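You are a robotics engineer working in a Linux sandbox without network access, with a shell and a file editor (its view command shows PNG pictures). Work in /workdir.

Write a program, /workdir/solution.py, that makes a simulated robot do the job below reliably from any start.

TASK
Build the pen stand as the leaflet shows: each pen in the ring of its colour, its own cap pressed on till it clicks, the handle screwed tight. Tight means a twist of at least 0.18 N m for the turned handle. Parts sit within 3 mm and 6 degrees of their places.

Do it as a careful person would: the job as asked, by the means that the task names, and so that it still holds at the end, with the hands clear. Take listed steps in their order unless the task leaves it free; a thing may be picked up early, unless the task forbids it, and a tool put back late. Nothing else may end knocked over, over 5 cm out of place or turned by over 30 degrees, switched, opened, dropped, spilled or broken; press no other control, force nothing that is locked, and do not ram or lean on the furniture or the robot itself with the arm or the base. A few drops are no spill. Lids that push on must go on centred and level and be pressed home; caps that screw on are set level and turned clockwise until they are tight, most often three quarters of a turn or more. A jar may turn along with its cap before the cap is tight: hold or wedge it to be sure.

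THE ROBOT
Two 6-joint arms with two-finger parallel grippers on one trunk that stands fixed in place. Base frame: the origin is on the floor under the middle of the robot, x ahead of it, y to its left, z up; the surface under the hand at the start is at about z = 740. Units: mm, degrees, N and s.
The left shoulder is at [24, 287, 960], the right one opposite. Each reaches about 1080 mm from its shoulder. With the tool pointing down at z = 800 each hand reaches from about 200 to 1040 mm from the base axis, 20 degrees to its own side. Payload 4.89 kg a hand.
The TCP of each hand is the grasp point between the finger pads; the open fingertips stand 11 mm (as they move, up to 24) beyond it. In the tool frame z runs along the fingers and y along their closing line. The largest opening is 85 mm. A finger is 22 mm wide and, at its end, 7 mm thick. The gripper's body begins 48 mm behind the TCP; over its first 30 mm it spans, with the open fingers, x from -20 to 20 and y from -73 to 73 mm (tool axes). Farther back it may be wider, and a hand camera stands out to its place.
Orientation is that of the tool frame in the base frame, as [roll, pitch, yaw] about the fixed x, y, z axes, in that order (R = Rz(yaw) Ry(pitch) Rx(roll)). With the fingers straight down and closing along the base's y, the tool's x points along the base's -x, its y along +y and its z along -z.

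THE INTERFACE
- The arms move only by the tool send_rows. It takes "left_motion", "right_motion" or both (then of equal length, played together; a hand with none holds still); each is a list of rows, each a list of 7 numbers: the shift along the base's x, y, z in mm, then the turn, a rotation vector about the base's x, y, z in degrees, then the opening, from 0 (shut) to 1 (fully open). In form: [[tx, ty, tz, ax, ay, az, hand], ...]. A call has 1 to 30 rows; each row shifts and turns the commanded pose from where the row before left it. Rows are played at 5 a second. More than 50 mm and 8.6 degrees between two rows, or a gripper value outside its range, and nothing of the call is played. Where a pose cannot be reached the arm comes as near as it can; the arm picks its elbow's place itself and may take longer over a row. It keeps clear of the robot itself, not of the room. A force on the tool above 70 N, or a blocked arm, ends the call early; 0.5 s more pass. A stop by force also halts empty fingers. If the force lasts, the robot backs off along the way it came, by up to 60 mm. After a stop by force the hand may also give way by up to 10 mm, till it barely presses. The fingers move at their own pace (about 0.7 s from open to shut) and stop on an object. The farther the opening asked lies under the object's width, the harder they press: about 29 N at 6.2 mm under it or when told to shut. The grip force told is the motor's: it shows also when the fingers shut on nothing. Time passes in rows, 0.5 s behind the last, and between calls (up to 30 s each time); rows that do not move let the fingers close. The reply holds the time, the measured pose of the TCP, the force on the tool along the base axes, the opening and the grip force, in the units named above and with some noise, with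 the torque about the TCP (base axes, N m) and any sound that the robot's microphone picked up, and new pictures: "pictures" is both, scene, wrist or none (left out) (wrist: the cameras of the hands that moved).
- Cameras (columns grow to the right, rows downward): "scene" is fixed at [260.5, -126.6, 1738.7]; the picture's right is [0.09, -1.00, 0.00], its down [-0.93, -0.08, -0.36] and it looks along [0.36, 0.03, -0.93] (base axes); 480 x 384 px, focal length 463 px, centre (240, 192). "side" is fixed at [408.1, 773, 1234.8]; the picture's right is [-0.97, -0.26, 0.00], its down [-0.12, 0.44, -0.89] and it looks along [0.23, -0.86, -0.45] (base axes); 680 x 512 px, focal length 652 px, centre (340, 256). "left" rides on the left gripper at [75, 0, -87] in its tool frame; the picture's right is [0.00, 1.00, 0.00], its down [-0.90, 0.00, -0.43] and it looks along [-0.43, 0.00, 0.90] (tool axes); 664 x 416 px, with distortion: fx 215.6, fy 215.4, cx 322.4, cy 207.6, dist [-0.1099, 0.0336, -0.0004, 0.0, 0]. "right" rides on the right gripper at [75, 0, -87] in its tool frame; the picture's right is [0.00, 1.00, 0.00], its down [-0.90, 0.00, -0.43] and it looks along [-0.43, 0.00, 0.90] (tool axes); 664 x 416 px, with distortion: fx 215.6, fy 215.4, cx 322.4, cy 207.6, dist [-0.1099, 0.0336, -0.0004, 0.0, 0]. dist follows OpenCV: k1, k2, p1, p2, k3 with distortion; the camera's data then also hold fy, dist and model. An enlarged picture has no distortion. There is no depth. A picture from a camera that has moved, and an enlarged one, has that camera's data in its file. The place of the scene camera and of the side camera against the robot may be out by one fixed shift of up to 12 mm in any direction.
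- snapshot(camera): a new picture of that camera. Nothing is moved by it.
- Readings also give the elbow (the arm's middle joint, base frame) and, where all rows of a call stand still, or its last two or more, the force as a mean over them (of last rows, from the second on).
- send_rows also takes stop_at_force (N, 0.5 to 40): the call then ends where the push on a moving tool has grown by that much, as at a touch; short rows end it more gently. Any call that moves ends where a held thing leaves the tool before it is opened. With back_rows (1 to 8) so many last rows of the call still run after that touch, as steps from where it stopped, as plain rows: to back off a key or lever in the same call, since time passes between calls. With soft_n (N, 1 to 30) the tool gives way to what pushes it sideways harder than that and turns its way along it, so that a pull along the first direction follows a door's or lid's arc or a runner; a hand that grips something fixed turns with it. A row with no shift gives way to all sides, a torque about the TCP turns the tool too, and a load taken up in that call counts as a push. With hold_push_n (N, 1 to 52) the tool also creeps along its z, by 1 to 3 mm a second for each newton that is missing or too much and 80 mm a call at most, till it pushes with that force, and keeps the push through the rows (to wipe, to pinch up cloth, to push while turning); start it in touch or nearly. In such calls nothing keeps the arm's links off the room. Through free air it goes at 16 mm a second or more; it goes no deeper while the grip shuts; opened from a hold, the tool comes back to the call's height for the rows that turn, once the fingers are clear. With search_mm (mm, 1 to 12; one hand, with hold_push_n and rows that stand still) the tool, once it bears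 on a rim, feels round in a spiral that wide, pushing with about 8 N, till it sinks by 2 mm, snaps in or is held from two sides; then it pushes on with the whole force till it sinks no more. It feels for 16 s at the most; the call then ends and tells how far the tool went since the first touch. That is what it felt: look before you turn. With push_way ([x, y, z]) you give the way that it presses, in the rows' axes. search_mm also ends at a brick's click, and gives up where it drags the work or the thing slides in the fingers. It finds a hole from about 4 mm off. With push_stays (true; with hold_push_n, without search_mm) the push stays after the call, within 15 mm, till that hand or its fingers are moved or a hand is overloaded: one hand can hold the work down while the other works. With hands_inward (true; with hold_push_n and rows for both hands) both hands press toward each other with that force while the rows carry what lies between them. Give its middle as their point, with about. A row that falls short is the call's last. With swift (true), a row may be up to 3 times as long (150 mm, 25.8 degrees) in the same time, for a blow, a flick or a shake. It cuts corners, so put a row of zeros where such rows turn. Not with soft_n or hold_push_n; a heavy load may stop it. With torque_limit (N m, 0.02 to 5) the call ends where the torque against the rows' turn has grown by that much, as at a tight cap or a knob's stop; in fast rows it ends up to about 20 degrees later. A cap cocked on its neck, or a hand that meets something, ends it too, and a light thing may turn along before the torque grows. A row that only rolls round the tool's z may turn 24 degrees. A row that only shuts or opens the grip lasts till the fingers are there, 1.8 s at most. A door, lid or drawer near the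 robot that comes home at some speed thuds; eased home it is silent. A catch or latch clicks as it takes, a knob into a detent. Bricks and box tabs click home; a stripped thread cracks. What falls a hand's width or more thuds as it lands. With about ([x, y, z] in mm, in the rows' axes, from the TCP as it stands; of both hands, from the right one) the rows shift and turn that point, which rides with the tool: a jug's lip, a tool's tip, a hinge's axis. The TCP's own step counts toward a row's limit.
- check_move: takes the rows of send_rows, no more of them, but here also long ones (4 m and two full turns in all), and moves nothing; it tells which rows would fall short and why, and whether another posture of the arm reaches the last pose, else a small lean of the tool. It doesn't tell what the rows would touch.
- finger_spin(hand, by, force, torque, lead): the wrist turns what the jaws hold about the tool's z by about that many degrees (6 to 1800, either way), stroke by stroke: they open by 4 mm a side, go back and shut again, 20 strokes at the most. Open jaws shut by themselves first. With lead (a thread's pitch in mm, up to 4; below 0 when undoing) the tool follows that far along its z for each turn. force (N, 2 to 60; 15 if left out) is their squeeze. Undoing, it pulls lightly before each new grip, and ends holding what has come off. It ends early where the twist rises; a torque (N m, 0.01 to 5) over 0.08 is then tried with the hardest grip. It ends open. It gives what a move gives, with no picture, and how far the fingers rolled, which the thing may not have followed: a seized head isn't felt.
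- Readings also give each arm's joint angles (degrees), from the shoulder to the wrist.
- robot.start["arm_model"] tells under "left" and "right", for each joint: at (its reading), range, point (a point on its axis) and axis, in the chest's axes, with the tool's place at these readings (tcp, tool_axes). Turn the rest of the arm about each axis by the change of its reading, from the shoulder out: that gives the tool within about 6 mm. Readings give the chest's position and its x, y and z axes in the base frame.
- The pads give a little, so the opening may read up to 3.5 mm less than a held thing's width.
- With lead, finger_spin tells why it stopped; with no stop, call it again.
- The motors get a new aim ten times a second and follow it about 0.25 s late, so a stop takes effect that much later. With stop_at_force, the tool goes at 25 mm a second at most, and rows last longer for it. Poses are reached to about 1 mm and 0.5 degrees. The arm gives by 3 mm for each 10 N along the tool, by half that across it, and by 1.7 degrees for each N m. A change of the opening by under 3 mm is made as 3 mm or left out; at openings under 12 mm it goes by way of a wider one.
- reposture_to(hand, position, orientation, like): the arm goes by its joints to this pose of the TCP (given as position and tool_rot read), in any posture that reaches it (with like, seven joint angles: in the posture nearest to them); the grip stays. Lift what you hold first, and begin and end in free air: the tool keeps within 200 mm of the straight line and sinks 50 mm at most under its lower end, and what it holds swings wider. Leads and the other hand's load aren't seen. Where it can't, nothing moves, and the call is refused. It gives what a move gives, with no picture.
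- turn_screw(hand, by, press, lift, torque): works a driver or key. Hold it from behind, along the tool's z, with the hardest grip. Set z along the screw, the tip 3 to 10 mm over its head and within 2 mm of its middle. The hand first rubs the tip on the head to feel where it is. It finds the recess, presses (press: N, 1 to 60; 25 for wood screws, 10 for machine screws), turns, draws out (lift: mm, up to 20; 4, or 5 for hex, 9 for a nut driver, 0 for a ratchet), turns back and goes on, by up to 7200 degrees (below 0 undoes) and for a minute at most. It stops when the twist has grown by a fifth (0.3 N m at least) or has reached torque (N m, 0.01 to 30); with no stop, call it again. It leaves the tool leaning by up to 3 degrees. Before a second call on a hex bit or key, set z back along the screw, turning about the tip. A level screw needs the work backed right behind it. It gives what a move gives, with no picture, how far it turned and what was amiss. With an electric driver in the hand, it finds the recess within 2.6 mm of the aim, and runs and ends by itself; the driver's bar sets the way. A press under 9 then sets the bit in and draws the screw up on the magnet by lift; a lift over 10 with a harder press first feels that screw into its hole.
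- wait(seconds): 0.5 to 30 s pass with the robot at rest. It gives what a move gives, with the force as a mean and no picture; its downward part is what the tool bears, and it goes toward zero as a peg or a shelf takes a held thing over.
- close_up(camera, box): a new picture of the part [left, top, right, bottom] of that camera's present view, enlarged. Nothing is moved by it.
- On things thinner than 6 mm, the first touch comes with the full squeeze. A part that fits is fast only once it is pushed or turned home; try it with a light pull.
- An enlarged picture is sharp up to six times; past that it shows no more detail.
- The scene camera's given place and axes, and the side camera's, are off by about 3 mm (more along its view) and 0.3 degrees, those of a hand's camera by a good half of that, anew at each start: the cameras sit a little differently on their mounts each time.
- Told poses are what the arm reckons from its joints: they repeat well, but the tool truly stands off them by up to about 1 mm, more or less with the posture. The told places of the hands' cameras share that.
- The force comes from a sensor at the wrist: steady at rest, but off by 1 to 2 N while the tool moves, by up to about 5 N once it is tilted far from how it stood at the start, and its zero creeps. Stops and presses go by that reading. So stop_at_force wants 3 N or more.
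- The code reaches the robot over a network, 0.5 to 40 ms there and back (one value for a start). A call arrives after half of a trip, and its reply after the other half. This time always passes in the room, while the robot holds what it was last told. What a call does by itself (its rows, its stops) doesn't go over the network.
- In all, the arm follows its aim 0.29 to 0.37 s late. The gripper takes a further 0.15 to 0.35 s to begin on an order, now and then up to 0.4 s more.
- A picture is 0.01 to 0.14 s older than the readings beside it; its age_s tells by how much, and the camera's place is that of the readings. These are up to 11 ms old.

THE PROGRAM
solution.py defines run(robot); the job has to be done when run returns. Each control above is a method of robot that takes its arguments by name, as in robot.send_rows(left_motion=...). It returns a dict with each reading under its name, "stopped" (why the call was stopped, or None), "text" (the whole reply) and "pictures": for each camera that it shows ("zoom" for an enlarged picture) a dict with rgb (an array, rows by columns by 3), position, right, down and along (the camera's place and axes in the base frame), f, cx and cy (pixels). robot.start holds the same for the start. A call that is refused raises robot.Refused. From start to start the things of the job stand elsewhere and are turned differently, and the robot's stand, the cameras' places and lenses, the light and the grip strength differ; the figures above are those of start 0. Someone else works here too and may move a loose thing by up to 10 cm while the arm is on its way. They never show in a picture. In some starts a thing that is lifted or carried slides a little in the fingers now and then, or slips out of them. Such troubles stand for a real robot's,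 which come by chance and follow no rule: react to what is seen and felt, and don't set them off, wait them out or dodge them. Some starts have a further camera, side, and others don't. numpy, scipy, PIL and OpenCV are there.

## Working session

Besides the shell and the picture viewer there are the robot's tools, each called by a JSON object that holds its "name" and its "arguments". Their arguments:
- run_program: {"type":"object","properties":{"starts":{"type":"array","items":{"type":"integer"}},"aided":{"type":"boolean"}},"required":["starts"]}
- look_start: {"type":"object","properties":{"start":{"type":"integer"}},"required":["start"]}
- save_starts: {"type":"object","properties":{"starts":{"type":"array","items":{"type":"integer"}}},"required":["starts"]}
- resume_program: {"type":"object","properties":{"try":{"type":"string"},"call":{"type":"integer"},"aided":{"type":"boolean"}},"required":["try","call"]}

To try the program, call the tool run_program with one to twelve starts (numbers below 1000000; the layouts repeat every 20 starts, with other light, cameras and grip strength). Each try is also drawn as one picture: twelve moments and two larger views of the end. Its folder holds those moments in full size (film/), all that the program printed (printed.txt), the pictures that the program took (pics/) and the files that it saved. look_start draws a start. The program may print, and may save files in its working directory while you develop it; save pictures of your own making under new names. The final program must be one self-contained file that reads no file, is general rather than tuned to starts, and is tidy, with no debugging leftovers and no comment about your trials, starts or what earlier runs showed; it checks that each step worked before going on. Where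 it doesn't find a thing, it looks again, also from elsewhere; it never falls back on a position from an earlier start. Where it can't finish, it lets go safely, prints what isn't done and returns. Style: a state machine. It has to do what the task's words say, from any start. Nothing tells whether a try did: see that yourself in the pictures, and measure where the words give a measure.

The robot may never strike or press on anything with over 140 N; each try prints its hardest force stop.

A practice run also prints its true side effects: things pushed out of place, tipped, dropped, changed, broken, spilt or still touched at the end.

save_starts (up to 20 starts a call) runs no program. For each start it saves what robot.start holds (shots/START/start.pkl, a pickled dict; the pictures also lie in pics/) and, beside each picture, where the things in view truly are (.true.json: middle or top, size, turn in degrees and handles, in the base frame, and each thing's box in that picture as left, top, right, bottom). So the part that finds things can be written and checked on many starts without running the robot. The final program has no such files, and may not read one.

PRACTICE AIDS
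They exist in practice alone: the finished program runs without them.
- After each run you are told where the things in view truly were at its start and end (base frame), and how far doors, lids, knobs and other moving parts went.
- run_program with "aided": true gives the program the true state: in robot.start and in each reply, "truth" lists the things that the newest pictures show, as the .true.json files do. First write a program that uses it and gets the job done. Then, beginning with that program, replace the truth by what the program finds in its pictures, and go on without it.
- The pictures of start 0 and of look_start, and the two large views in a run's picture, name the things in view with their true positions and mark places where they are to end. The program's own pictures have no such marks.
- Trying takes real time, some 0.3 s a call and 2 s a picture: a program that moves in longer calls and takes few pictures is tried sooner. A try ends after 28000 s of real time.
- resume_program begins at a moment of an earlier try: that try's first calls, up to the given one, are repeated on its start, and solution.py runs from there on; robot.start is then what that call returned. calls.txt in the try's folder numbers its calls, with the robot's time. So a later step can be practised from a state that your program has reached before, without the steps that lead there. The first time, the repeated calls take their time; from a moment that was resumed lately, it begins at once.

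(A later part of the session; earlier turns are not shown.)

{"name": "run_program", "arguments": {"starts": [10,11,12,13,14,15,16,17,18,19], "aided": true}}

```text
start 10: the program ran to its end; ended at 1167 s after 607 calls; force stops 0; side effects: none; picture: runs/022_start10/film.png
truly, at the start (base frame, mm): wooden sleeve middle [740.0, -241.0, 771.0], turned 52.0 degrees; clear guide disc middle [749.0, 393.0, 761.0], turned -30.0 degrees; red paint pen middle [595.0, 239.0, 812.0], turned -90.0 degrees; orange paint pen middle [775.0, 215.0, 812.0], turned -90.0 degrees; yellow paint pen middle [595.0, 380.0, 812.0], turned -90.0 degrees; green paint pen middle [720.0, 215.0, 812.0], turned -90.0 degrees; blue paint pen middle [595.0, 286.0, 812.0], turned -90.0 degrees; purple paint pen middle [595.0, 192.0, 812.0], turned -90.0 degrees; pink paint pen middle [595.0, 333.0, 812.0], turned -90.0 degrees; red pen cap middle [608.0, -178.0, 759.0], turned 85.0 degrees; orange pen cap middle [710.0, -142.0, 759.0], turned -102.0 degrees; yellow pen cap middle [530.0, -199.0, 748.0], turned 11.0 degrees; green pen cap middle [537.0, -299.0, 748.0], turned -126.0 degrees; blue pen cap middle [800.0, -159.0, 759.0], turned -129.0 degrees; purple pen cap middle [621.0, -42.0, 759.0], turned 72.0 degrees; pink pen cap middle [728.0, 249.0, 759.0], turned -109.0 degrees
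truly, at the end (base frame, mm): wooden sleeve middle [650.0, 80.0, 795.0], turned 107.0 degrees; clear guide disc middle [650.0, 81.0, 825.0], turned -40.0 degrees; red paint pen middle [600.0, 81.0, 824.0], turned -31.0 degrees; orange paint pen middle [618.0, 42.0, 824.0], turned -121.0 degrees; yellow paint pen middle [660.0, 31.0, 824.0], turned -31.0 degrees; green paint pen middle [695.0, 58.0, 824.0], turned -82.0 degrees; blue paint pen middle [695.0, 101.0, 824.0], turned -95.0 degrees; purple paint pen middle [662.0, 129.0, 824.0], turned -102.0 degrees; pink paint pen middle [619.0, 120.0, 824.0], turned -62.0 degrees; red pen cap middle [600.0, 81.0, 872.0], turned -179.0 degrees; orange pen cap middle [618.0, 42.0, 872.0], turned 178.0 degrees; yellow pen cap middle [660.0, 31.0, 872.0], turned 12.0 degrees; green pen cap middle [695.0, 58.0, 872.0], turned 68.0 degrees; blue pen cap middle [695.0, 101.0, 872.0], turned 178.0 degrees; purple pen cap middle [662.0, 129.0, 872.0], turned -179.0 degrees; pink pen cap middle [619.0, 120.0, 872.0], turned -3.0 degrees
the sleeve is in its place
the disc is in its place
the red pen is in its place
the orange pen is in its place
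the yellow pen is in its place
the green pen is in its place
the blue pen is in its place
the purple pen is in its place
the pink pen is in its place
the red cap is in its place
the orange cap is in its place
the yellow cap is in its place
the green cap is in its place
the blue cap is in its place
the purple cap is in its place
the pink cap is in its place
the handle is in its place
the pen stand is built

start 11: the program ran to its end; ended at 650 s after 409 calls; force stops 0; side effects: none; picture: runs/022_start11/film.png
truly, at the start (base frame, mm): wooden sleeve middle [659.0, -257.0, 771.0], turned -55.0 degrees; clear guide disc middle [777.0, 409.0, 761.0], turned 171.0 degrees; red paint pen middle [595.0, 239.0, 812.0], turned -90.0 degrees; orange paint pen middle [775.0, 215.0, 812.0], turned -90.0 degrees; yellow paint pen middle [595.0, 380.0, 812.0], turned -90.0 degrees; green paint pen middle [720.0, 215.0, 812.0], turned -90.0 degrees; blue paint pen middle [595.0, 286.0, 812.0], turned -90.0 degrees; purple paint pen middle [595.0, 192.0, 812.0], turned -90.0 degrees; pink paint pen middle [595.0, 333.0, 812.0], turned -90.0 degrees; red pen cap middle [500.0, -155.0, 748.0], turned -153.0 degrees; orange pen cap middle [622.0, -143.0, 759.0], turned -54.0 degrees; yellow pen cap middle [557.0, -37.0, 759.0], turned 59.0 degrees; green pen cap middle [613.0, -300.0, 748.0], turned -2.0 degrees; blue pen cap middle [763.0, -226.0, 759.0], turned 97.0 degrees; purple pen cap middle [750.0, -86.0, 759.0], turned 142.0 degrees; pink pen cap middle [714.0, -58.0, 759.0], turned 93.0 degrees
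truly, at the end (base frame, mm): wooden sleeve middle [650.0, 81.0, 795.0], turned -55.0 degrees; clear guide disc middle [650.0, 80.0, 825.0], turned 168.0 degrees; red paint pen middle [601.0, 80.0, 824.0], turned -32.0 degrees; orange paint pen middle [619.0, 41.0, 824.0], turned -120.0 degrees; yellow paint pen middle [662.0, 31.0, 824.0], turned -33.0 degrees; green paint pen middle [694.0, 58.0, 824.0], turned -81.0 degrees; blue paint pen middle [695.0, 102.0, 824.0], turned -90.0 degrees; purple paint pen middle [660.0, 129.0, 824.0], turned -100.0 degrees; pink paint pen middle [619.0, 118.0, 824.0], turned -60.0 degrees; red pen cap middle [601.0, 80.0, 872.0], turned 145.0 degrees; orange pen cap middle [619.0, 41.0, 872.0], turned -178.0 degrees; yellow pen cap middle [662.0, 31.0, 872.0], turned 179.0 degrees; green pen cap middle [613.0, -300.0, 748.0], turned -2.0 degrees; blue pen cap middle [521.0, -230.0, 748.0], turned 98.0 degrees; purple pen cap middle [750.0, -86.0, 759.0], turned 142.0 degrees; pink pen cap middle [714.0, -58.0, 759.0], turned 93.0 degrees
the sleeve is in its place
the disc is in its place
the red pen is in its place
the orange pen is in its place
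the yellow pen is in its place
the green pen is in its place
the blue pen is in its place
the purple pen is in its place
the pink pen is in its place
the red cap is in its place
the orange cap is in its place
the yellow cap is in its place
inspect: the right arm was stopped: stopped in row 11 (right hand): the arm was blocked; the commanded pose is now the measured one
recover: the right arm was stopped: stopped in row 3 (right hand): the arm was blocked (forearm on something outside); the commanded pose is now the measured one
recover: the right arm was stopped: stopped in row 3 (right hand): the arm was blocked (forearm on something outside); the commanded pose is now the measured one
recover: the right arm was stopped: stopped in row 3 (right hand): the arm was blocked (forearm on something outside); the commanded pose is now the measured one
recover: the right arm was stopped: stopped in row 3 (right hand): the arm was blocked (forearm on something outside); the commanded pose is now the measured one
recover: the right arm was stopped: stopped in row 3 (right hand): the arm was blocked; the commanded pose is now the measured one
not done: green cap, blue cap, purple cap, pink cap, handle

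start 12: the program ran to its end; ended at 1127 s after 615 calls; force stops 0; side effects: none; picture: runs/022_start12/film.png
truly, at the start (base frame, mm): wooden sleeve middle [464.0, -141.0, 771.0], turned -17.0 degrees; clear guide disc middle [622.0, 360.0, 761.0], turned -8.0 degrees; red paint pen middle [495.0, 239.0, 812.0], turned -90.0 degrees; orange paint pen middle [675.0, 215.0, 812.0], turned -90.0 degrees; yellow paint pen middle [495.0, 380.0, 812.0], turned -90.0 degrees; green paint pen middle [620.0, 215.0, 812.0], turned -90.0 degrees; blue paint pen middle [495.0, 286.0, 812.0], turned -90.0 degrees; purple paint pen middle [495.0, 192.0, 812.0], turned -90.0 degrees; pink paint pen middle [495.0, 333.0, 812.0], turned -90.0 degrees; red pen cap middle [615.0, -165.0, 759.0], turned 157.0 degrees; orange pen cap middle [575.0, -20.0, 759.0], turned 66.0 degrees; yellow pen cap middle [419.0, -74.0, 748.0], turned -46.0 degrees; green pen cap middle [423.0, -198.0, 748.0], turned -177.0 degrees; blue pen cap middle [676.0, -221.0, 759.0], turned -53.0 degrees; purple pen cap middle [522.0, -170.0, 759.0], turned -115.0 degrees; pink pen cap middle [508.0, -42.0, 759.0], turned 7.0 degrees
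truly, at the end (base frame, mm): wooden sleeve middle [549.0, 80.0, 795.0], turned -16.0 degrees; clear guide disc middle [550.0, 80.0, 825.0], turned 13.0 degrees; red paint pen middle [500.0, 79.0, 824.0], turned -29.0 degrees; orange paint pen middle [519.0, 40.0, 824.0], turned -119.0 degrees; yellow paint pen middle [562.0, 31.0, 824.0], turned -30.0 degrees; green paint pen middle [596.0, 58.0, 824.0], turned -80.0 degrees; blue paint pen middle [595.0, 103.0, 824.0], turned -92.0 degrees; purple paint pen middle [561.0, 129.0, 824.0], turned -99.0 degrees; pink paint pen middle [519.0, 119.0, 824.0], turned -39.0 degrees; red pen cap middle [500.0, 79.0, 872.0], turned 178.0 degrees; orange pen cap middle [519.0, 40.0, 872.0], turned 179.0 degrees; yellow pen cap middle [562.0, 31.0, 872.0], turned 37.0 degrees; green pen cap middle [596.0, 58.0, 872.0], turned -178.0 degrees; blue pen cap middle [595.0, 103.0, 872.0], turned -179.0 degrees; purple pen cap middle [561.0, 129.0, 872.0], turned -179.0 degrees; pink pen cap middle [519.0, 119.0, 872.0], turned 169.0 degrees
the sleeve is in its place
the disc is in its place
the red pen is in its place
the orange pen is in its place
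the yellow pen is in its place
the green pen is in its place
the blue pen is in its place
the purple pen is in its place
the pink pen is in its place
the red cap is in its place
the orange cap is in its place
the yellow cap is in its place
the green cap is in its place
the blue cap is in its place
the purple cap is in its place
the pink cap is in its place
the handle is in its place
the pen stand is built

start 13: the program ran to its end; ended at 521 s after 342 calls; force stops 0; side effects: none; picture: runs/022_start13/film.png
truly, at the start (base frame, mm): wooden sleeve middle [546.0, -98.0, 771.0], turned -41.0 degrees; clear guide disc middle [634.0, 370.0, 761.0], turned -155.0 degrees; red paint pen middle [495.0, 239.0, 812.0], turned -90.0 degrees; orange paint pen middle [675.0, 215.0, 812.0], turned -90.0 degrees; yellow paint pen middle [495.0, 380.0, 812.0], turned -90.0 degrees; green paint pen middle [620.0, 215.0, 812.0], turned -90.0 degrees; blue paint pen middle [495.0, 286.0, 812.0], turned -90.0 degrees; purple paint pen middle [495.0, 192.0, 812.0], turned -90.0 degrees; pink paint pen middle [495.0, 333.0, 812.0], turned -90.0 degrees; red pen cap middle [591.0, -115.0, 759.0], turned -54.0 degrees; orange pen cap middle [609.0, -247.0, 759.0], turned 146.0 degrees; yellow pen cap middle [698.0, -168.0, 759.0], turned 19.0 degrees; green pen cap middle [493.0, -306.0, 748.0], turned -135.0 degrees; blue pen cap middle [644.0, -130.0, 759.0], turned -113.0 degrees; purple pen cap middle [455.0, -147.0, 759.0], turned 47.0 degrees; pink pen cap middle [638.0, -80.0, 759.0], turned -99.0 degrees
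truly, at the end (base frame, mm): wooden sleeve middle [550.0, 80.0, 795.0], turned -86.0 degrees; clear guide disc middle [550.0, 80.0, 825.0], turned -141.0 degrees; red paint pen middle [501.0, 81.0, 824.0], turned -32.0 degrees; orange paint pen middle [518.0, 41.0, 824.0], turned -118.0 degrees; yellow paint pen middle [562.0, 32.0, 824.0], turned -30.0 degrees; green paint pen middle [594.0, 58.0, 824.0], turned -80.0 degrees; blue paint pen middle [595.0, 102.0, 824.0], turned -90.0 degrees; purple paint pen middle [560.0, 128.0, 824.0], turned -100.0 degrees; pink paint pen middle [519.0, 119.0, 824.0], turned -60.0 degrees; red pen cap middle [501.0, 81.0, 872.0], turned -179.0 degrees; orange pen cap middle [609.0, -247.0, 759.0], turned 146.0 degrees; yellow pen cap middle [698.0, -168.0, 759.0], turned 19.0 degrees; green pen cap middle [493.0, -306.0, 748.0], turned -135.0 degrees; blue pen cap middle [644.0, -130.0, 759.0], turned -113.0 degrees; purple pen cap middle [455.0, -147.0, 759.0], turned 47.0 degrees; pink pen cap middle [640.0, -190.0, 759.0], turned -99.0 degrees
the sleeve is in its place
the disc is in its place
the red pen is in its place
the orange pen is in its place
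the yellow pen is in its place
the green pen is in its place
the blue pen is in its place
the purple pen is in its place
the pink pen is in its place
the red cap is in its place
inspect: the right arm was stopped: stopped in row 7 (right hand): the arm was blocked; the commanded pose is now the measured one
recover: the right arm was stopped: stopped in row 3 (right hand): the arm was blocked (forearm on something outside); the commanded pose is now the measured one
recover: the right arm was stopped: stopped in row 3 (right hand): the arm was blocked (forearm on something outside); the commanded pose is now the measured one
recover: the right arm was stopped: stopped in row 3 (right hand): the arm was blocked (forearm on something outside); the commanded pose is now the measured one
recover: the right arm was stopped: stopped in row 2 (right hand): the arm was blocked; the commanded pose is now the measured one
recover: the right arm was stopped: stopped in row 3 (right hand): the arm was blocked; the commanded pose is now the measured one
not done: orange cap, yellow cap, green cap, blue cap, purple cap, pink cap, handle

start 14: the program ran to its end; ended at 1156 s after 600 calls; force stops 0; side effects: none; picture: runs/022_start14/film.png
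truly, at the start (base frame, mm): wooden sleeve middle [722.0, -232.0, 771.0], turned -81.0 degrees; clear guide disc middle [793.0, 337.0, 761.0], turned 55.0 degrees; red paint pen middle [645.0, 239.0, 812.0], turned -90.0 degrees; orange paint pen middle [825.0, 215.0, 812.0], turned -90.0 degrees; yellow paint pen middle [645.0, 380.0, 812.0], turned -90.0 degrees; green paint pen middle [770.0, 215.0, 812.0], turned -90.0 degrees; blue paint pen middle [645.0, 286.0, 812.0], turned -90.0 degrees; purple paint pen middle [645.0, 192.0, 812.0], turned -90.0 degrees; pink paint pen middle [645.0, 333.0, 812.0], turned -90.0 degrees; red pen cap middle [715.0, 180.0, 759.0], turned -90.0 degrees; orange pen cap middle [533.0, 75.0, 748.0], turned -32.0 degrees; yellow pen cap middle [809.0, 88.0, 759.0], turned 103.0 degrees; green pen cap middle [640.0, -313.0, 748.0], turned -102.0 degrees; blue pen cap middle [594.0, -171.0, 756.0], turned 78.0 degrees; purple pen cap middle [917.0, -149.0, 748.0], turned -159.0 degrees; pink pen cap middle [568.0, 233.0, 748.0], turned 167.0 degrees
truly, at the end (base frame, mm): wooden sleeve middle [702.0, 81.0, 795.0], turned -84.0 degrees; clear guide disc middle [701.0, 80.0, 825.0], turned 61.0 degrees; red paint pen middle [651.0, 82.0, 824.0], turned -33.0 degrees; orange paint pen middle [668.0, 42.0, 824.0], turned -123.0 degrees; yellow paint pen middle [709.0, 30.0, 824.0], turned -33.0 degrees; green paint pen middle [745.0, 55.0, 824.0], turned -83.0 degrees; blue paint pen middle [748.0, 99.0, 824.0], turned -93.0 degrees; purple paint pen middle [715.0, 128.0, 824.0], turned -103.0 degrees; pink paint pen middle [672.0, 121.0, 824.0], turned -63.0 degrees; red pen cap middle [651.0, 82.0, 872.0], turned -2.0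 degrees; orange pen cap middle [668.0, 42.0, 872.0], turned 71.0 degrees; yellow pen cap middle [709.0, 30.0, 872.0], turned 178.0 degrees; green pen cap middle [745.0, 55.0, 872.0], turned 177.0 degrees; blue pen cap middle [748.0, 99.0, 872.0], turned -180.0 degrees; purple pen cap middle [715.0, 128.0, 872.0], turned 178.0 degrees; pink pen cap middle [672.0, 121.0, 872.0], turned -160.0 degrees
the sleeve is in its place
the disc is in its place
the red pen is in its place
the orange pen is in its place
the yellow pen is in its place
the green pen is in its place
the blue pen is in its place
the purple pen is in its place
the pink pen is in its place
the red cap is in its place
the orange cap is in its place
the yellow cap is in its place
the green cap is in its place
the blue cap is in its place
hand_over: the right arm cannot reach [ 921. -159.  914.]
hand_over: the right arm cannot reach [ 920. -159.  914.]
hand_over: the right arm cannot reach [ 920. -159.  914.]
the pink cap is in its place
the purple cap is in its place
the handle is in its place
the pen stand is built

start 15: the program ran to its end; ended at 648 s after 407 calls; force stops 0; side effects: none; picture: runs/022_start15/film.png
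truly, at the start (base frame, mm): wooden sleeve middle [530.0, -54.0, 751.0], turned 101.0 degrees; clear guide disc middle [798.0, 408.0, 761.0], turned 26.0 degrees; red paint pen middle [595.0, 239.0, 812.0], turned -90.0 degrees; orange paint pen middle [775.0, 215.0, 812.0], turned -90.0 degrees; yellow paint pen middle [595.0, 380.0, 812.0], turned -90.0 degrees; green paint pen middle [720.0, 215.0, 812.0], turned -90.0 degrees; blue paint pen middle [595.0, 286.0, 812.0], turned -90.0 degrees; purple paint pen middle [595.0, 192.0, 812.0], turned -90.0 degrees; pink paint pen middle [595.0, 333.0, 812.0], turned -90.0 degrees; red pen cap middle [674.0, 226.0, 759.0], turned -78.0 degrees; orange pen cap middle [643.0, -246.0, 759.0], turned -100.0 degrees; yellow pen cap middle [740.0, -57.0, 759.0], turned 104.0 degrees; green pen cap middle [556.0, -281.0, 754.0], turned 176.0 degrees; blue pen cap middle [705.0, -139.0, 759.0], turned -140.0 degrees; purple pen cap middle [734.0, -256.0, 759.0], turned 109.0 degrees; pink pen cap middle [646.0, 285.0, 759.0], turned -16.0 degrees
truly, at the end (base frame, mm): wooden sleeve middle [650.0, 80.0, 795.0], turned 108.0 degrees; clear guide disc middle [651.0, 80.0, 825.0], turned 13.0 degrees; red paint pen middle [601.0, 80.0, 824.0], turned -30.0 degrees; orange paint pen middle [620.0, 41.0, 824.0], turned -119.0 degrees; yellow paint pen middle [661.0, 31.0, 824.0], turned -31.0 degrees; green paint pen middle [695.0, 58.0, 824.0], turned -80.0 degrees; blue paint pen middle [695.0, 102.0, 824.0], turned -89.0 degrees; purple paint pen middle [662.0, 129.0, 824.0], turned -100.0 degrees; pink paint pen middle [619.0, 118.0, 824.0], turned -60.0 degrees; red pen cap middle [601.0, 80.0, 872.0], turned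 0.0 degrees; orange pen cap middle [620.0, 41.0, 872.0], turned 179.0 degrees; yellow pen cap middle [661.0, 31.0, 872.0], turned 180.0 degrees; green pen cap middle [555.0, -282.0, 754.0], turned 176.0 degrees; blue pen cap middle [705.0, -139.0, 759.0], turned -140.0 degrees; purple pen cap middle [734.0, -256.0, 759.0], turned 109.0 degrees; pink pen cap middle [646.0, 285.0, 759.0], turned -16.0 degrees
the sleeve is in its place
the disc is in its place
the red pen is in its place
the orange pen is in its place
the yellow pen is in its place
the green pen is in its place
the blue pen is in its place
the purple pen is in its place
the pink pen is in its place
the red cap is in its place
the orange cap is in its place
the yellow cap is in its place
inspect: the right arm was stopped: stopped in row 11 (right hand): the arm was blocked (forearm on something outside); the commanded pose is now the measured one
recover: the right arm was stopped: stopped in row 3 (right hand): the arm was blocked; the commanded pose is now the measured one
recover: the right arm was stopped: stopped in row 3 (right hand): the arm was blocked (forearm on something outside); the commanded pose is now the measured one
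recover: the right arm was stopped: stopped in row 3 (right hand): the arm was blocked (forearm on something outside); the commanded pose is now the measured one
recover: the right arm was stopped: stopped in row 3 (right hand): the arm was blocked (forearm on something outside); the commanded pose is now the measured one
recover: the right arm was stopped: stopped in row 3 (right hand): the arm was blocked (forearm on something outside); the commanded pose is now the measured one
not done: green cap, blue cap, purple cap, pink cap, handle

start 16: the program ran to its end; ended at 1037 s after 579 calls; force stops 0; side effects: none; picture: runs/022_start16/film.png
truly, at the start (base frame, mm): wooden sleeve middle [592.0, -85.0, 771.0], turned -153.0 degrees; clear guide disc middle [750.0, 344.0, 761.0], turned -3.0 degrees; red paint pen middle [545.0, 189.0, 812.0], turned -90.0 degrees; orange paint pen middle [725.0, 165.0, 812.0], turned -90.0 degrees; yellow paint pen middle [545.0, 330.0, 812.0], turned -90.0 degrees; green paint pen middle [670.0, 165.0, 812.0], turned -90.0 degrees; blue paint pen middle [545.0, 236.0, 812.0], turned -90.0 degrees; purple paint pen middle [545.0, 142.0, 812.0], turned -90.0 degrees; pink paint pen middle [545.0, 283.0, 812.0], turned -90.0 degrees; red pen cap middle [604.0, -219.0, 760.0], turned 38.0 degrees; orange pen cap middle [505.0, -120.0, 759.0], turned 42.0 degrees; yellow pen cap middle [687.0, -81.0, 759.0], turned 109.0 degrees; green pen cap middle [474.0, -264.0, 748.0], turned -69.0 degrees; blue pen cap middle [498.0, -193.0, 757.0], turned -85.0 degrees; purple pen cap middle [676.0, -284.0, 759.0], turned 125.0 degrees; pink pen cap middle [434.0, 19.0, 748.0], turned 173.0 degrees
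truly, at the end (base frame, mm): wooden sleeve middle [598.0, 31.0, 795.0], turned -151.0 degrees; clear guide disc middle [598.0, 30.0, 825.0], turned 13.0 degrees; red paint pen middle [548.0, 30.0, 824.0], turned -30.0 degrees; orange paint pen middle [567.0, -8.0, 824.0], turned -120.0 degrees; yellow paint pen middle [609.0, -18.0, 824.0], turned -30.0 degrees; green paint pen middle [643.0, 9.0, 824.0], turned -80.0 degrees; blue paint pen middle [644.0, 52.0, 824.0], turned 30.0 degrees; purple paint pen middle [610.0, 79.0, 824.0], turned -101.0 degrees; pink paint pen middle [568.0, 69.0, 824.0], turned -60.0 degrees; red pen cap middle [548.0, 30.0, 872.0], turned -179.0 degrees; orange pen cap middle [567.0, -8.0, 872.0], turned -179.0 degrees; yellow pen cap middle [609.0, -18.0, 872.0], turned -178.0 degrees; green pen cap middle [643.0, 9.0, 872.0], turned -179.0 degrees; blue pen cap middle [644.0, 52.0, 872.0], turned -178.0 degrees; purple pen cap middle [610.0, 79.0, 872.0], turned -179.0 degrees; pink pen cap middle [568.0, 69.0, 872.0], turned 145.0 degrees
the sleeve is in its place
the disc is in its place
the red pen is in its place
the orange pen is in its place
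the yellow pen is in its place
the green pen is in its place
the blue pen is in its place
the purple pen is in its place
the pink pen is in its place
the red cap is in its place
the orange cap is in its place
the yellow cap is in its place
the green cap is in its place
the blue cap is in its place
the purple cap is in its place
the pink cap is in its place
the handle is in its place
the pen stand is built

start 17: the program ran to its end; ended at 1113 s after 618 calls; force stops 0; side effects: none; picture: runs/022_start17/film.png
truly, at the start (base frame, mm): wooden sleeve middle [700.0, -29.0, 771.0], turned -85.0 degrees; clear guide disc middle [736.0, 347.0, 761.0], turned 4.0 degrees; red paint pen middle [545.0, 189.0, 812.0], turned -90.0 degrees; orange paint pen middle [725.0, 165.0, 812.0], turned -90.0 degrees; yellow paint pen middle [545.0, 330.0, 812.0], turned -90.0 degrees; green paint pen middle [670.0, 165.0, 812.0], turned -90.0 degrees; blue paint pen middle [545.0, 236.0, 812.0], turned -90.0 degrees; purple paint pen middle [545.0, 142.0, 812.0], turned -90.0 degrees; pink paint pen middle [545.0, 283.0, 812.0], turned -90.0 degrees; red pen cap middle [583.0, -105.0, 759.0], turned 86.0 degrees; orange pen cap middle [664.0, -188.0, 759.0], turned 177.0 degrees; yellow pen cap middle [627.0, -255.0, 759.0], turned -159.0 degrees; green pen cap middle [564.0, -253.0, 759.0], turned -172.0 degrees; blue pen cap middle [664.0, -278.0, 759.0], turned -154.0 degrees; purple pen cap middle [536.0, -142.0, 760.0], turned -72.0 degrees; pink pen cap middle [619.0, -195.0, 759.0], turned 67.0 degrees
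truly, at the end (base frame, mm): wooden sleeve middle [600.0, 31.0, 795.0], turned -84.0 degrees; clear guide disc middle [600.0, 30.0, 825.0], turned 13.0 degrees; red paint pen middle [550.0, 31.0, 824.0], turned -30.0 degrees; orange paint pen middle [569.0, -8.0, 824.0], turned -120.0 degrees; yellow paint pen middle [611.0, -19.0, 824.0], turned -30.0 degrees; green paint pen middle [646.0, 9.0, 824.0], turned -80.0 degrees; blue paint pen middle [646.0, 52.0, 824.0], turned -90.0 degrees; purple paint pen middle [610.0, 79.0, 824.0], turned -100.0 degrees; pink paint pen middle [568.0, 69.0, 824.0], turned -60.0 degrees; red pen cap middle [550.0, 31.0, 872.0], turned -180.0 degrees; orange pen cap middle [569.0, -8.0, 872.0], turned 178.0 degrees; yellow pen cap middle [611.0, -19.0, 872.0], turned -179.0 degrees; green pen cap middle [646.0, 9.0, 872.0], turned 180.0 degrees; blue pen cap middle [646.0, 52.0, 872.0], turned -177.0 degrees; purple pen cap middle [610.0, 79.0, 872.0], turned -180.0 degrees; pink pen cap middle [568.0, 69.0, 872.0], turned 176.0 degrees
the sleeve is in its place
the disc is in its place
the red pen is in its place
the orange pen is in its place
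the yellow pen is in its place
the green pen is in its place
the blue pen is in its place
the purple pen is in its place
the pink pen is in its place
the red cap is in its place
the orange cap is in its place
the yellow cap is in its place
the green cap is in its place
the blue cap is in its place
the purple cap is in its place
the pink cap is in its place
verify: the handle is not seen in its place
recover: the left arm cannot reach [714.  -1. 959.]
recover: the left arm cannot reach [714.  -1. 959.]
recover: the left arm cannot reach [714.  -1. 959.]
recover: the left arm cannot reach [714.  -1. 959.]
recover: the left arm cannot reach [714.  -1. 959.]
not done: handle

start 18: the program ran to its end; ended at 1526 s after 852 calls; force stops 2, the hardest at 99 N; side effects: none; picture: runs/022_start18/film.png
truly, at the start (base frame, mm): wooden sleeve middle [481.0, -260.0, 751.0], turned 85.0 degrees; clear guide disc middle [658.0, 295.0, 761.0], turned -60.0 degrees; red paint pen middle [545.0, 139.0, 812.0], turned -90.0 degrees; orange paint pen middle [725.0, 115.0, 812.0], turned -90.0 degrees; yellow paint pen middle [545.0, 280.0, 812.0], turned -90.0 degrees; green paint pen middle [670.0, 115.0, 812.0], turned -90.0 degrees; blue paint pen middle [545.0, 186.0, 812.0], turned -90.0 degrees; purple paint pen middle [545.0, 92.0, 812.0], turned -90.0 degrees; pink paint pen middle [545.0, 233.0, 812.0], turned -90.0 degrees; red pen cap middle [580.0, 102.0, 759.0], turned -6.0 degrees; orange pen cap middle [691.0, -352.0, 759.0], turned -66.0 degrees; yellow pen cap middle [779.0, -289.0, 748.0], turned -173.0 degrees; green pen cap middle [477.0, -346.0, 748.0], turned 168.0 degrees; blue pen cap middle [684.0, -255.0, 759.0],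 turned -90.0 degrees; purple pen cap middle [602.0, -301.0, 759.0], turned -85.0 degrees; pink pen cap middle [492.0, 120.0, 755.0], turned 112.0 degrees
truly, at the end (base frame, mm): wooden sleeve middle [766.0, -44.0, 792.0], turned 99.0 degrees; clear guide disc middle [771.0, -44.0, 822.0], turned -44.0 degrees; red paint pen middle [723.0, -39.0, 828.0], turned -39.0 degrees; orange paint pen middle [738.0, -80.0, 825.0], turned -122.0 degrees; yellow paint pen middle [779.0, -94.0, 820.0], turned -26.0 degrees; green paint pen middle [815.0, -69.0, 815.0], turned -88.0 degrees; blue paint pen middle [818.0, -27.0, 814.0], turned -91.0 degrees; purple paint pen middle [788.0, 4.0, 819.0], turned -98.0 degrees; pink paint pen middle [745.0, -2.0, 824.0], turned -68.0 degrees; red pen cap middle [730.0, -39.0, 874.0], turned -20.0 degrees; orange pen cap middle [746.0, -80.0, 872.0], turned 177.0 degrees; yellow pen cap middle [786.0, -94.0, 867.0], turned 37.0 degrees; green pen cap middle [823.0, -69.0, 862.0], turned -46.0 degrees; blue pen cap middle [826.0, -27.0, 861.0], turned 178.0 degrees; purple pen cap middle [796.0, 5.0, 865.0], turned -177.0 degrees; pink pen cap middle [753.0, -2.0, 871.0], turned -18.0 degrees
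the sleeve is in its place
the disc is in its place
the red pen is in its place
the orange pen is in its place
the yellow pen is in its place
the green pen is in its place
the blue pen is in its place
the purple pen is in its place
the pink pen is in its place
the orange cap is in its place
the yellow cap is in its place
the green cap is in its place
the blue cap is in its place
the purple cap is in its place
the pink cap is in its place
the red cap is in its place
verify: the handle is not seen in its place
final_check: the left arm was stopped: stopped in row 2 (left hand): the force on the tool passed its limit at 99 N (the readings are from after the stop); the commanded pose is now the measured one
final_check: the right arm was stopped: stopped in row 2 (right hand): the force on the tool passed its limit at 75 N (the readings are from after the stop); the commanded pose is now the measured one
fitted, but not seen at the end: orange cap, yellow cap, green cap, blue cap, purple cap, pink cap, red cap, handle

start 19: the program ran to its end; ended at 1897 s after 1117 calls; force stops 3, the hardest at 86 N; side effects: none; picture: runs/022_start19/film.png
truly, at the start (base frame, mm): wooden sleeve middle [623.0, -113.0, 771.0], turned -111.0 degrees; clear guide disc middle [605.0, 292.0, 761.0], turned 158.0 degrees; red paint pen middle [495.0, 189.0, 812.0], turned -90.0 degrees; orange paint pen middle [675.0, 165.0, 812.0], turned -90.0 degrees; yellow paint pen middle [495.0, 330.0, 812.0], turned -90.0 degrees; green paint pen middle [620.0, 165.0, 812.0], turned -90.0 degrees; blue paint pen middle [495.0, 236.0, 812.0], turned -90.0 degrees; purple paint pen middle [495.0, 142.0, 812.0], turned -90.0 degrees; pink paint pen middle [495.0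, 283.0, 812.0], turned -90.0 degrees; red pen cap middle [541.0, -122.0, 759.0], turned 31.0 degrees; orange pen cap middle [522.0, -170.0, 759.0], turned 25.0 degrees; yellow pen cap middle [597.0, -247.0, 759.0], turned 96.0 degrees; green pen cap middle [436.0, -242.0, 754.0], turned 63.0 degrees; blue pen cap middle [568.0, -288.0, 759.0], turned 136.0 degrees; purple pen cap middle [502.0, -73.0, 759.0], turned 20.0 degrees; pink pen cap middle [644.0, -218.0, 759.0], turned -91.0 degrees
truly, at the end (base frame, mm): wooden sleeve middle [665.0, 49.0, 795.0], turned -96.0 degrees; clear guide disc middle [665.0, 49.0, 825.0], turned 143.0 degrees; red paint pen middle [619.0, 69.0, 824.0], turned -58.0 degrees; orange paint pen middle [621.0, 25.0, 824.0], turned -141.0 degrees; yellow paint pen middle [656.0, 0.0, 824.0], turned -46.0 degrees; green paint pen middle [698.0, 11.0, 824.0], turned -103.0 degrees; blue paint pen middle [714.0, 51.0, 824.0], turned -99.0 degrees; purple paint pen middle [695.0, 88.0, 824.0], turned -136.0 degrees; pink paint pen middle [651.0, 97.0, 824.0], turned -88.0 degrees; red pen cap middle [619.0, 69.0, 872.0], turned 150.0 degrees; orange pen cap middle [621.0, 25.0, 872.0], turned 160.0 degrees; yellow pen cap middle [656.0, 0.0, 872.0], turned 165.0 degrees; green pen cap middle [698.0, 11.0, 872.0], turned 172.0 degrees; blue pen cap middle [714.0, 51.0, 872.0], turned 170.0 degrees; purple pen cap middle [695.0, 88.0, 872.0], turned 178.0 degrees; pink pen cap middle [651.0, 97.0, 872.0], turned 153.0 degrees
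insert: the right arm was stopped: stopped in row 3 (right hand): the held thing left the tool; the commanded pose is now the measured one
the sleeve is in its place
the disc is in its place
the red pen is in its place
the orange pen is in its place
the yellow pen is in its place
the green pen is in its place
the blue pen is in its place
the purple pen is in its place
the pink pen is in its place
the red cap is in its place
the orange cap is in its place
the yellow cap is in its place
the green cap is in its place
the blue cap is in its place
pick: the right arm was stopped: stopped in row 4 (right hand): the held thing left the tool; the commanded pose is now the measured one
the pink cap is in its place
pick: the fingers met something on their way to the purple cap
pick: the fingers met something on their way to the purple cap
pick: the fingers met something on their way to the purple cap
the purple cap is in its place
verify: the handle is not seen in its place
final_check: the left hand did not get to [658.   1. 938.]
final_check: the right arm was stopped: stopped in row 10 (right hand): the force on the tool passed its limit at 86 N (the readings are from after the stop); the commanded pose is now the measured one
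final_check: the left hand did not get to [658.   1. 938.]
final_check: the right arm was stopped: stopped in row 8 (right hand): the force on the tool passed its limit at 80 N (the readings are from after the stop); the commanded pose is now the measured one
final_check: the left arm was stopped: stopped in row 2 (left hand): the force on the tool passed its limit at 76 N (the readings are from after the stop); the commanded pose is now the measured one
not done: the last check
```

```bash
cd /workdir; for s in 17 18 19; do echo "=== $s"; sed -n '/^inspect handle/,$p' runs/022_start$s/dev.txt | cut -c1-200 | head -48; done
```

```text
=== 17
inspect handle #565 t931 r780
  study True 2  
pick handle #570 t939 r785
  shift [-0.3,-0.6,-0.0] cost 1.9 open 27.4 tilt 4
hand_over handle #575 t950 r792
  load True q0.87 d [0.6,0.5,-4.4] 1deg before  after  
insert handle #586 t970 r806
  base not tracked
  load True q0.90 d [-0.1,0.5,-0.6] 1deg before  after  
  feel True [-0.7,0.6,14.2] F [-0.4,0.1,1.2]
screw handle #595 t980 r818
  spin 940.0 6 [-0.3,-0.4,170.7]
  STOP finger_spin the twist at the wrist rose to the torque asked for
  spin 362.0 5 [-0.7,-0.2,170.0]
verify handle #601 t1096 r924
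  in_place False handle 
  in_place False handle 
  in_place False handle 
  in_place False handle 
  TROUBLE the handle is not seen in its place
recover handle #612 t1107 r933
  TROUBLE the left arm cannot reach [714.  -1. 959.]
recover handle #613 t1108 r934
  TROUBLE the left arm cannot reach [714.  -1. 959.]
recover handle #614 t1109 r934
  TROUBLE the left arm cannot reach [714.  -1. 959.]
recover handle #615 t1110 r935
  TROUBLE the left arm cannot reach [714.  -1. 959.]
recover handle #616 t1111 r935
  TROUBLE the left arm cannot reach [714.  -1. 959.]
give_up handle #617 t1112 r935
=== 18
inspect handle #582 t1029 r902
  study True 2  
pick handle #586 t1035 r906
  shift [0.8,-0.2,-0.0] cost 3.1 open 27.4 tilt 2
hand_over handle #591 t1044 r913
  load True q0.78 d [0.1,0.5,0.0] 0deg before  after  
insert handle #602 t1064 r926
  base not tracked
  load True q0.90 d [0.1,0.8,-1.6] 1deg before  after  
  feel True [-0.5,0.5,13.3] F [-1.7,-0.3,0.8]
screw handle #611 t1074 r935
  spin 950.0 6 [-1.0,-0.1,168.1]
  STOP finger_spin the twist at the wrist rose to the torque asked for
  spin 361.0 5 [-0.4,0.2,166.2]
verify handle #617 t1192 r1028
  in_place False handle 
  in_place False handle 
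  in_place False handle 
  in_place False handle 
  TROUBLE the handle is not seen in its place
recover handle #628 t1204 r1038
survey  #631 t1209 r1040
  update missing handle |
  update missing handle |
final_check handle #673 t1268 r1090
  base not tracked
  in_place False orange cap err [-131.5,2.2,-0.4] 0deg
  in_place False orange cap err [-131.5,2.2,-0.4] 0deg
  in_place False orange cap err [-131.5,2.2,-0.4] 0deg
  in_place False orange cap err [-131.5,2.2,-0.4] 0deg
  in_place False yellow cap err [-132.1,-14.8,-0.4] 0deg
  STOP send_rows stopped in row 2 (left hand): the force on the tool passed its limit at 99 N (the readings are from after the stop); the commanded pose is now the measured one
  TROUBLE the left arm was stopped: stopped in row 2 (left hand): the force on the tool passed its limit at 99 N (the readings are from after the stop); the commanded pose is now the measured one
recover handle #692 t1300 r1112
survey  #695 t1305 r1115
  base not tracked
  update missing |
final_check handle #719 t1333 r1135
  base not tracked
  in_place False orange cap err [-137.5,7.2,-0.4] 0deg
  in_place False orange cap err [-137.5,7.2,-0.4] 0deg
  in_place False orange cap err [-137.5,7.2,-0.4] 0deg
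  in_place False orange cap err [-137.5,7.2,-0.4] 0deg
  in_place False yellow cap err [-137.1,-11.8,-0.4] 0deg
  in_place False yellow cap err [-137.1,-11.8,-0.4] 0deg
  in_place False yellow cap err [-137.1,-11.8,-0.4] 0deg
  in_place False yellow cap err [-138.1,14.2,1.6] 2deg
  in_place False green cap err [-136.5,12.7,2.6] 2deg
=== 19
inspect handle #747 t1255 r971
  study True 2  
pick handle #752 t1262 r975
  shift [-0.7,0.1,-0.0] cost 2.4 open 27.4 tilt 3
hand_over handle #757 t1272 r981
  load True q0.68 d [1.0,0.6,-4.8] 1deg before  after  
insert handle #768 t1293 r996
  base not tracked
  load True q0.85 d [-0.4,0.0,0.0] 0deg before  after  
  feel True [-0.4,-0.3,14.1] F [-1.4,-1.7,1.1]
screw handle #777 t1303 r1007
  spin 950.0 6 [0.4,-0.4,170.8]
  STOP finger_spin the twist at the wrist rose to the torque asked for
  spin 362.0 5 [0.5,-0.7,169.9]
verify handle #783 t1420 r1105
  in_place False handle 
  in_place False handle 
  in_place False handle 
  in_place False handle 
  TROUBLE the handle is not seen in its place
recover handle #794 t1432 r1116
survey  #797 t1438 r1119
  update missing handle |
  update missing handle |
final_check handle #839 t1496 r1170
  base not tracked
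  in_place False red cap err [-100.0,-7.6,-0.6] 0deg
  in_place False red cap err [-100.0,-7.6,-0.6] 0deg
  in_place False red cap err [-100.0,-7.6,-0.6] 0deg
  in_place False red cap err [-100.0,-7.6,-0.6] 0deg
  in_place False orange cap err [-106.1,-11.6,-0.6] 0deg
  in_place False orange cap err [-106.1,-11.6,-0.6] 0deg
  in_place False orange cap err [-106.1,-11.6,-0.6] 0deg
  in_place False orange cap err [-106.1,-11.6,-0.6] 0deg
  in_place False yellow cap err [-106.7,-18.2,-0.6] 0deg
  TROUBLE the left hand did not get to [658.   1. 938.]
recover handle #866 t1544 r1202
survey  #870 t1551 r1207
  base not tracked
  update missing |
final_check handle #894 t1578 r1225
  base not tracked
  in_place False red cap err [-104.0,-14.6,-0.6] 0deg
  in_place False red cap err [-104.0,-14.6,-0.6] 0deg
  in_place False red cap err [-104.0,-14.6,-0.6] 0deg
  in_place False red cap err [-104.0,-14.6,-0.6] 0deg
  in_place False orange cap err [-106.1,-16.6,-0.6] 0deg
  in_place False orange cap err [-106.1,-16.6,-0.6] 0deg
```

```bash
cd /workdir; for s in 11 13 15; do echo "=== $s"; n=$(grep -n "blocked" runs/022_start$s/trace.txt | head -1 | cut -d: -f1); sed -n "$((n-4)),$((n+3))p" runs/022_start$s/trace.txt | cut -c1-200; grep -B6 -m1 "STOP" runs/022_start$s/dev.txt | cut -c1-160; done
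```

```text
=== 11
390 t626.7 send l 2 [1.1,-0.7,6.8] o26.8  -> [662.1,30.7,934.0] F [0.7,0.7,-0.4] w 27.1  
391 t628.0 send l 3 [0.0,0.0,50.0] o26.8  -> [662.1,30.7,983.8] F [0.9,0.9,0.1] w 27.1  
394 t631.2 send l 9 [-21.5,329.6,7.2] o26.8  -> [641.2,360.2,991.5] F [1.4,-0.3,0.6] w 27.1  
395 t634.0 send r 9 [16.8,-59.6,-163.7] o85.0  -> [656.6,-258.3,826.6] F [0.0,1.9,-2.3] w 85.1  
397 t636.9 send r 11 [59.9,-83.7,-31.5] o85.0  -> [708.5,-328.8,800.4] F [1.2,-1.8,3.3] w 85.1 stopped in row 11 (right hand): the arm was blocked; the commanded pos 
398 t638.0 send r 2 [0.0,0.0,0.0] o85.0  -> [708.5,-328.7,800.4] F [1.3,-1.9,3.3] w 85.1  
399 t639.0 send r 4 [13.2,-17.9,39.1] o85.0  -> [710.1,-329.0,808.4] F [0.7,-1.8,2.5] w 85.1 stopped in row 3 (right hand): the arm was blocked (forearm on somethi 
400 t640.1 send r 2 [0.0,0.0,0.0] o85.0  -> [710.0,-329.0,808.4] F [0.8,-1.7,2.5] w 85.1  
  load True q0.96 d [-0.5,-0.3,-2.9] 1deg before err [0.4,-0.5,-2.3] 1deg after err [0.8,-0.7,0.6] 2deg 
  feel True [0.9,-0.4,11.7] F [0.4,0.6,1.9]
press yellow cap #386 t620 r534
  HEARD  snap
verify yellow cap #390 t627 r540
inspect green cap #393 t628 r542
  STOP send_rows stopped in row 11 (right hand): the arm was blocked; the commanded pose is now the measured one
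=== 13
323 t500.9 send l 2 [-0.7,-0.1,6.7] o26.8  -> [498.5,81.3,937.2] F [0.4,-0.1,-0.3] w 27.3  
324 t502.1 send l 3 [0.0,0.0,50.0] o26.8  -> [498.4,81.2,987.5] F [-0.1,-0.1,-0.2] w 27.3  
327 t505.1 send l 8 [40.6,279.2,3.2] o26.8  -> [539.3,359.9,991.6] F [1.3,-0.7,0.8] w 27.3  
328 t507.3 send r 6 [87.9,-65.0,-134.6] o85.0  -> [628.2,-264.8,857.1] F [1.1,0.4,-0.3] w 84.7  
330 t509.4 send r 7 [57.5,-23.3,-48.2] o85.0  -> [681.5,-285.0,811.7] F [0.4,0.0,-1.8] w 84.7 stopped in row 7 (right hand): the arm was blocked; the commanded pose 
331 t510.4 send r 2 [0.0,0.0,0.0] o85.0  -> [681.4,-284.9,811.7] F [0.2,-0.1,-2.0] w 84.7  
332 t511.4 send r 5 [0.2,-27.1,35.9] o85.0  -> [678.5,-285.3,815.3] F [0.2,0.3,-1.9] w 84.7 stopped in row 3 (right hand): the arm was blocked (forearm on somethi 
333 t512.4 send r 2 [0.0,0.0,0.0] o85.0  -> [678.1,-285.2,815.2] F [0.4,0.0,-2.1] w 84.7  
  load True q0.98 d [-0.4,-0.2,-1.4] 0deg before err [-0.4,0.1,-0.5] 0deg after err [-0.1,-0.0,0.9] 0deg 
  feel True [0.8,-0.3,12.2] F [0.0,-0.3,2.0]
press red cap #319 t494 r436
  HEARD  snap
verify red cap #323 t501 r442
inspect orange cap #326 t502 r445
  STOP send_rows stopped in row 7 (right hand): the arm was blocked; the commanded pose is now the measured one
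=== 15
388 t624.4 send l 2 [0.2,0.1,9.0] o26.7  -> [661.4,29.9,936.9] F [-0.2,-0.1,-0.5] w 27.3  
389 t625.7 send l 3 [0.0,0.0,50.0] o26.7  -> [661.0,29.7,987.7] F [0.3,-0.3,-0.3] w 27.3  
392 t629.1 send l 9 [-20.6,328.7,4.0] o26.7  -> [640.4,358.4,990.9] F [0.1,-0.3,0.7] w 27.3  
393 t632.1 send r 9 [-38.6,-37.9,-158.1] o85.0  -> [602.0,-239.4,833.9] F [-0.4,0.8,1.2] w 85.3  
395 t635.0 send r 11 [57.6,-86.0,-29.6] o85.0  -> [655.2,-317.2,807.3] F [-1.7,-1.0,-0.6] w 85.3 stopped in row 11 (right hand): the arm was blocked (forearm on someth 
396 t636.0 send r 2 [0.0,0.0,0.0] o85.0  -> [655.1,-317.1,807.3] F [-1.7,-1.3,-0.6] w 85.3  
397 t637.0 send r 4 [13.3,-20.4,37.8] o85.0  -> [655.7,-317.6,813.3] F [-1.6,-1.4,-0.7] w 85.3 stopped in row 3 (right hand): the arm was blocked; the commanded pose 
398 t638.0 send r 2 [0.0,0.0,0.0] o85.0  -> [655.7,-317.6,813.2] F [-1.5,-1.3,-0.7] w 85.3  
  load True q0.93 d [-0.9,-0.1,0.5] 0deg before err [-0.6,-0.2,0.2] 1deg after err [0.3,-0.2,-0.3] 1deg 
  feel True [-0.2,-0.1,10.8] F [-0.2,-0.1,1.8]
press yellow cap #384 t618 r525
  HEARD  snap
verify yellow cap #388 t624 r530
inspect green cap #391 t626 r533
  STOP send_rows stopped in row 11 (right hand): the arm was blocked (forearm on something outside); the commanded pose is now the measured one
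```

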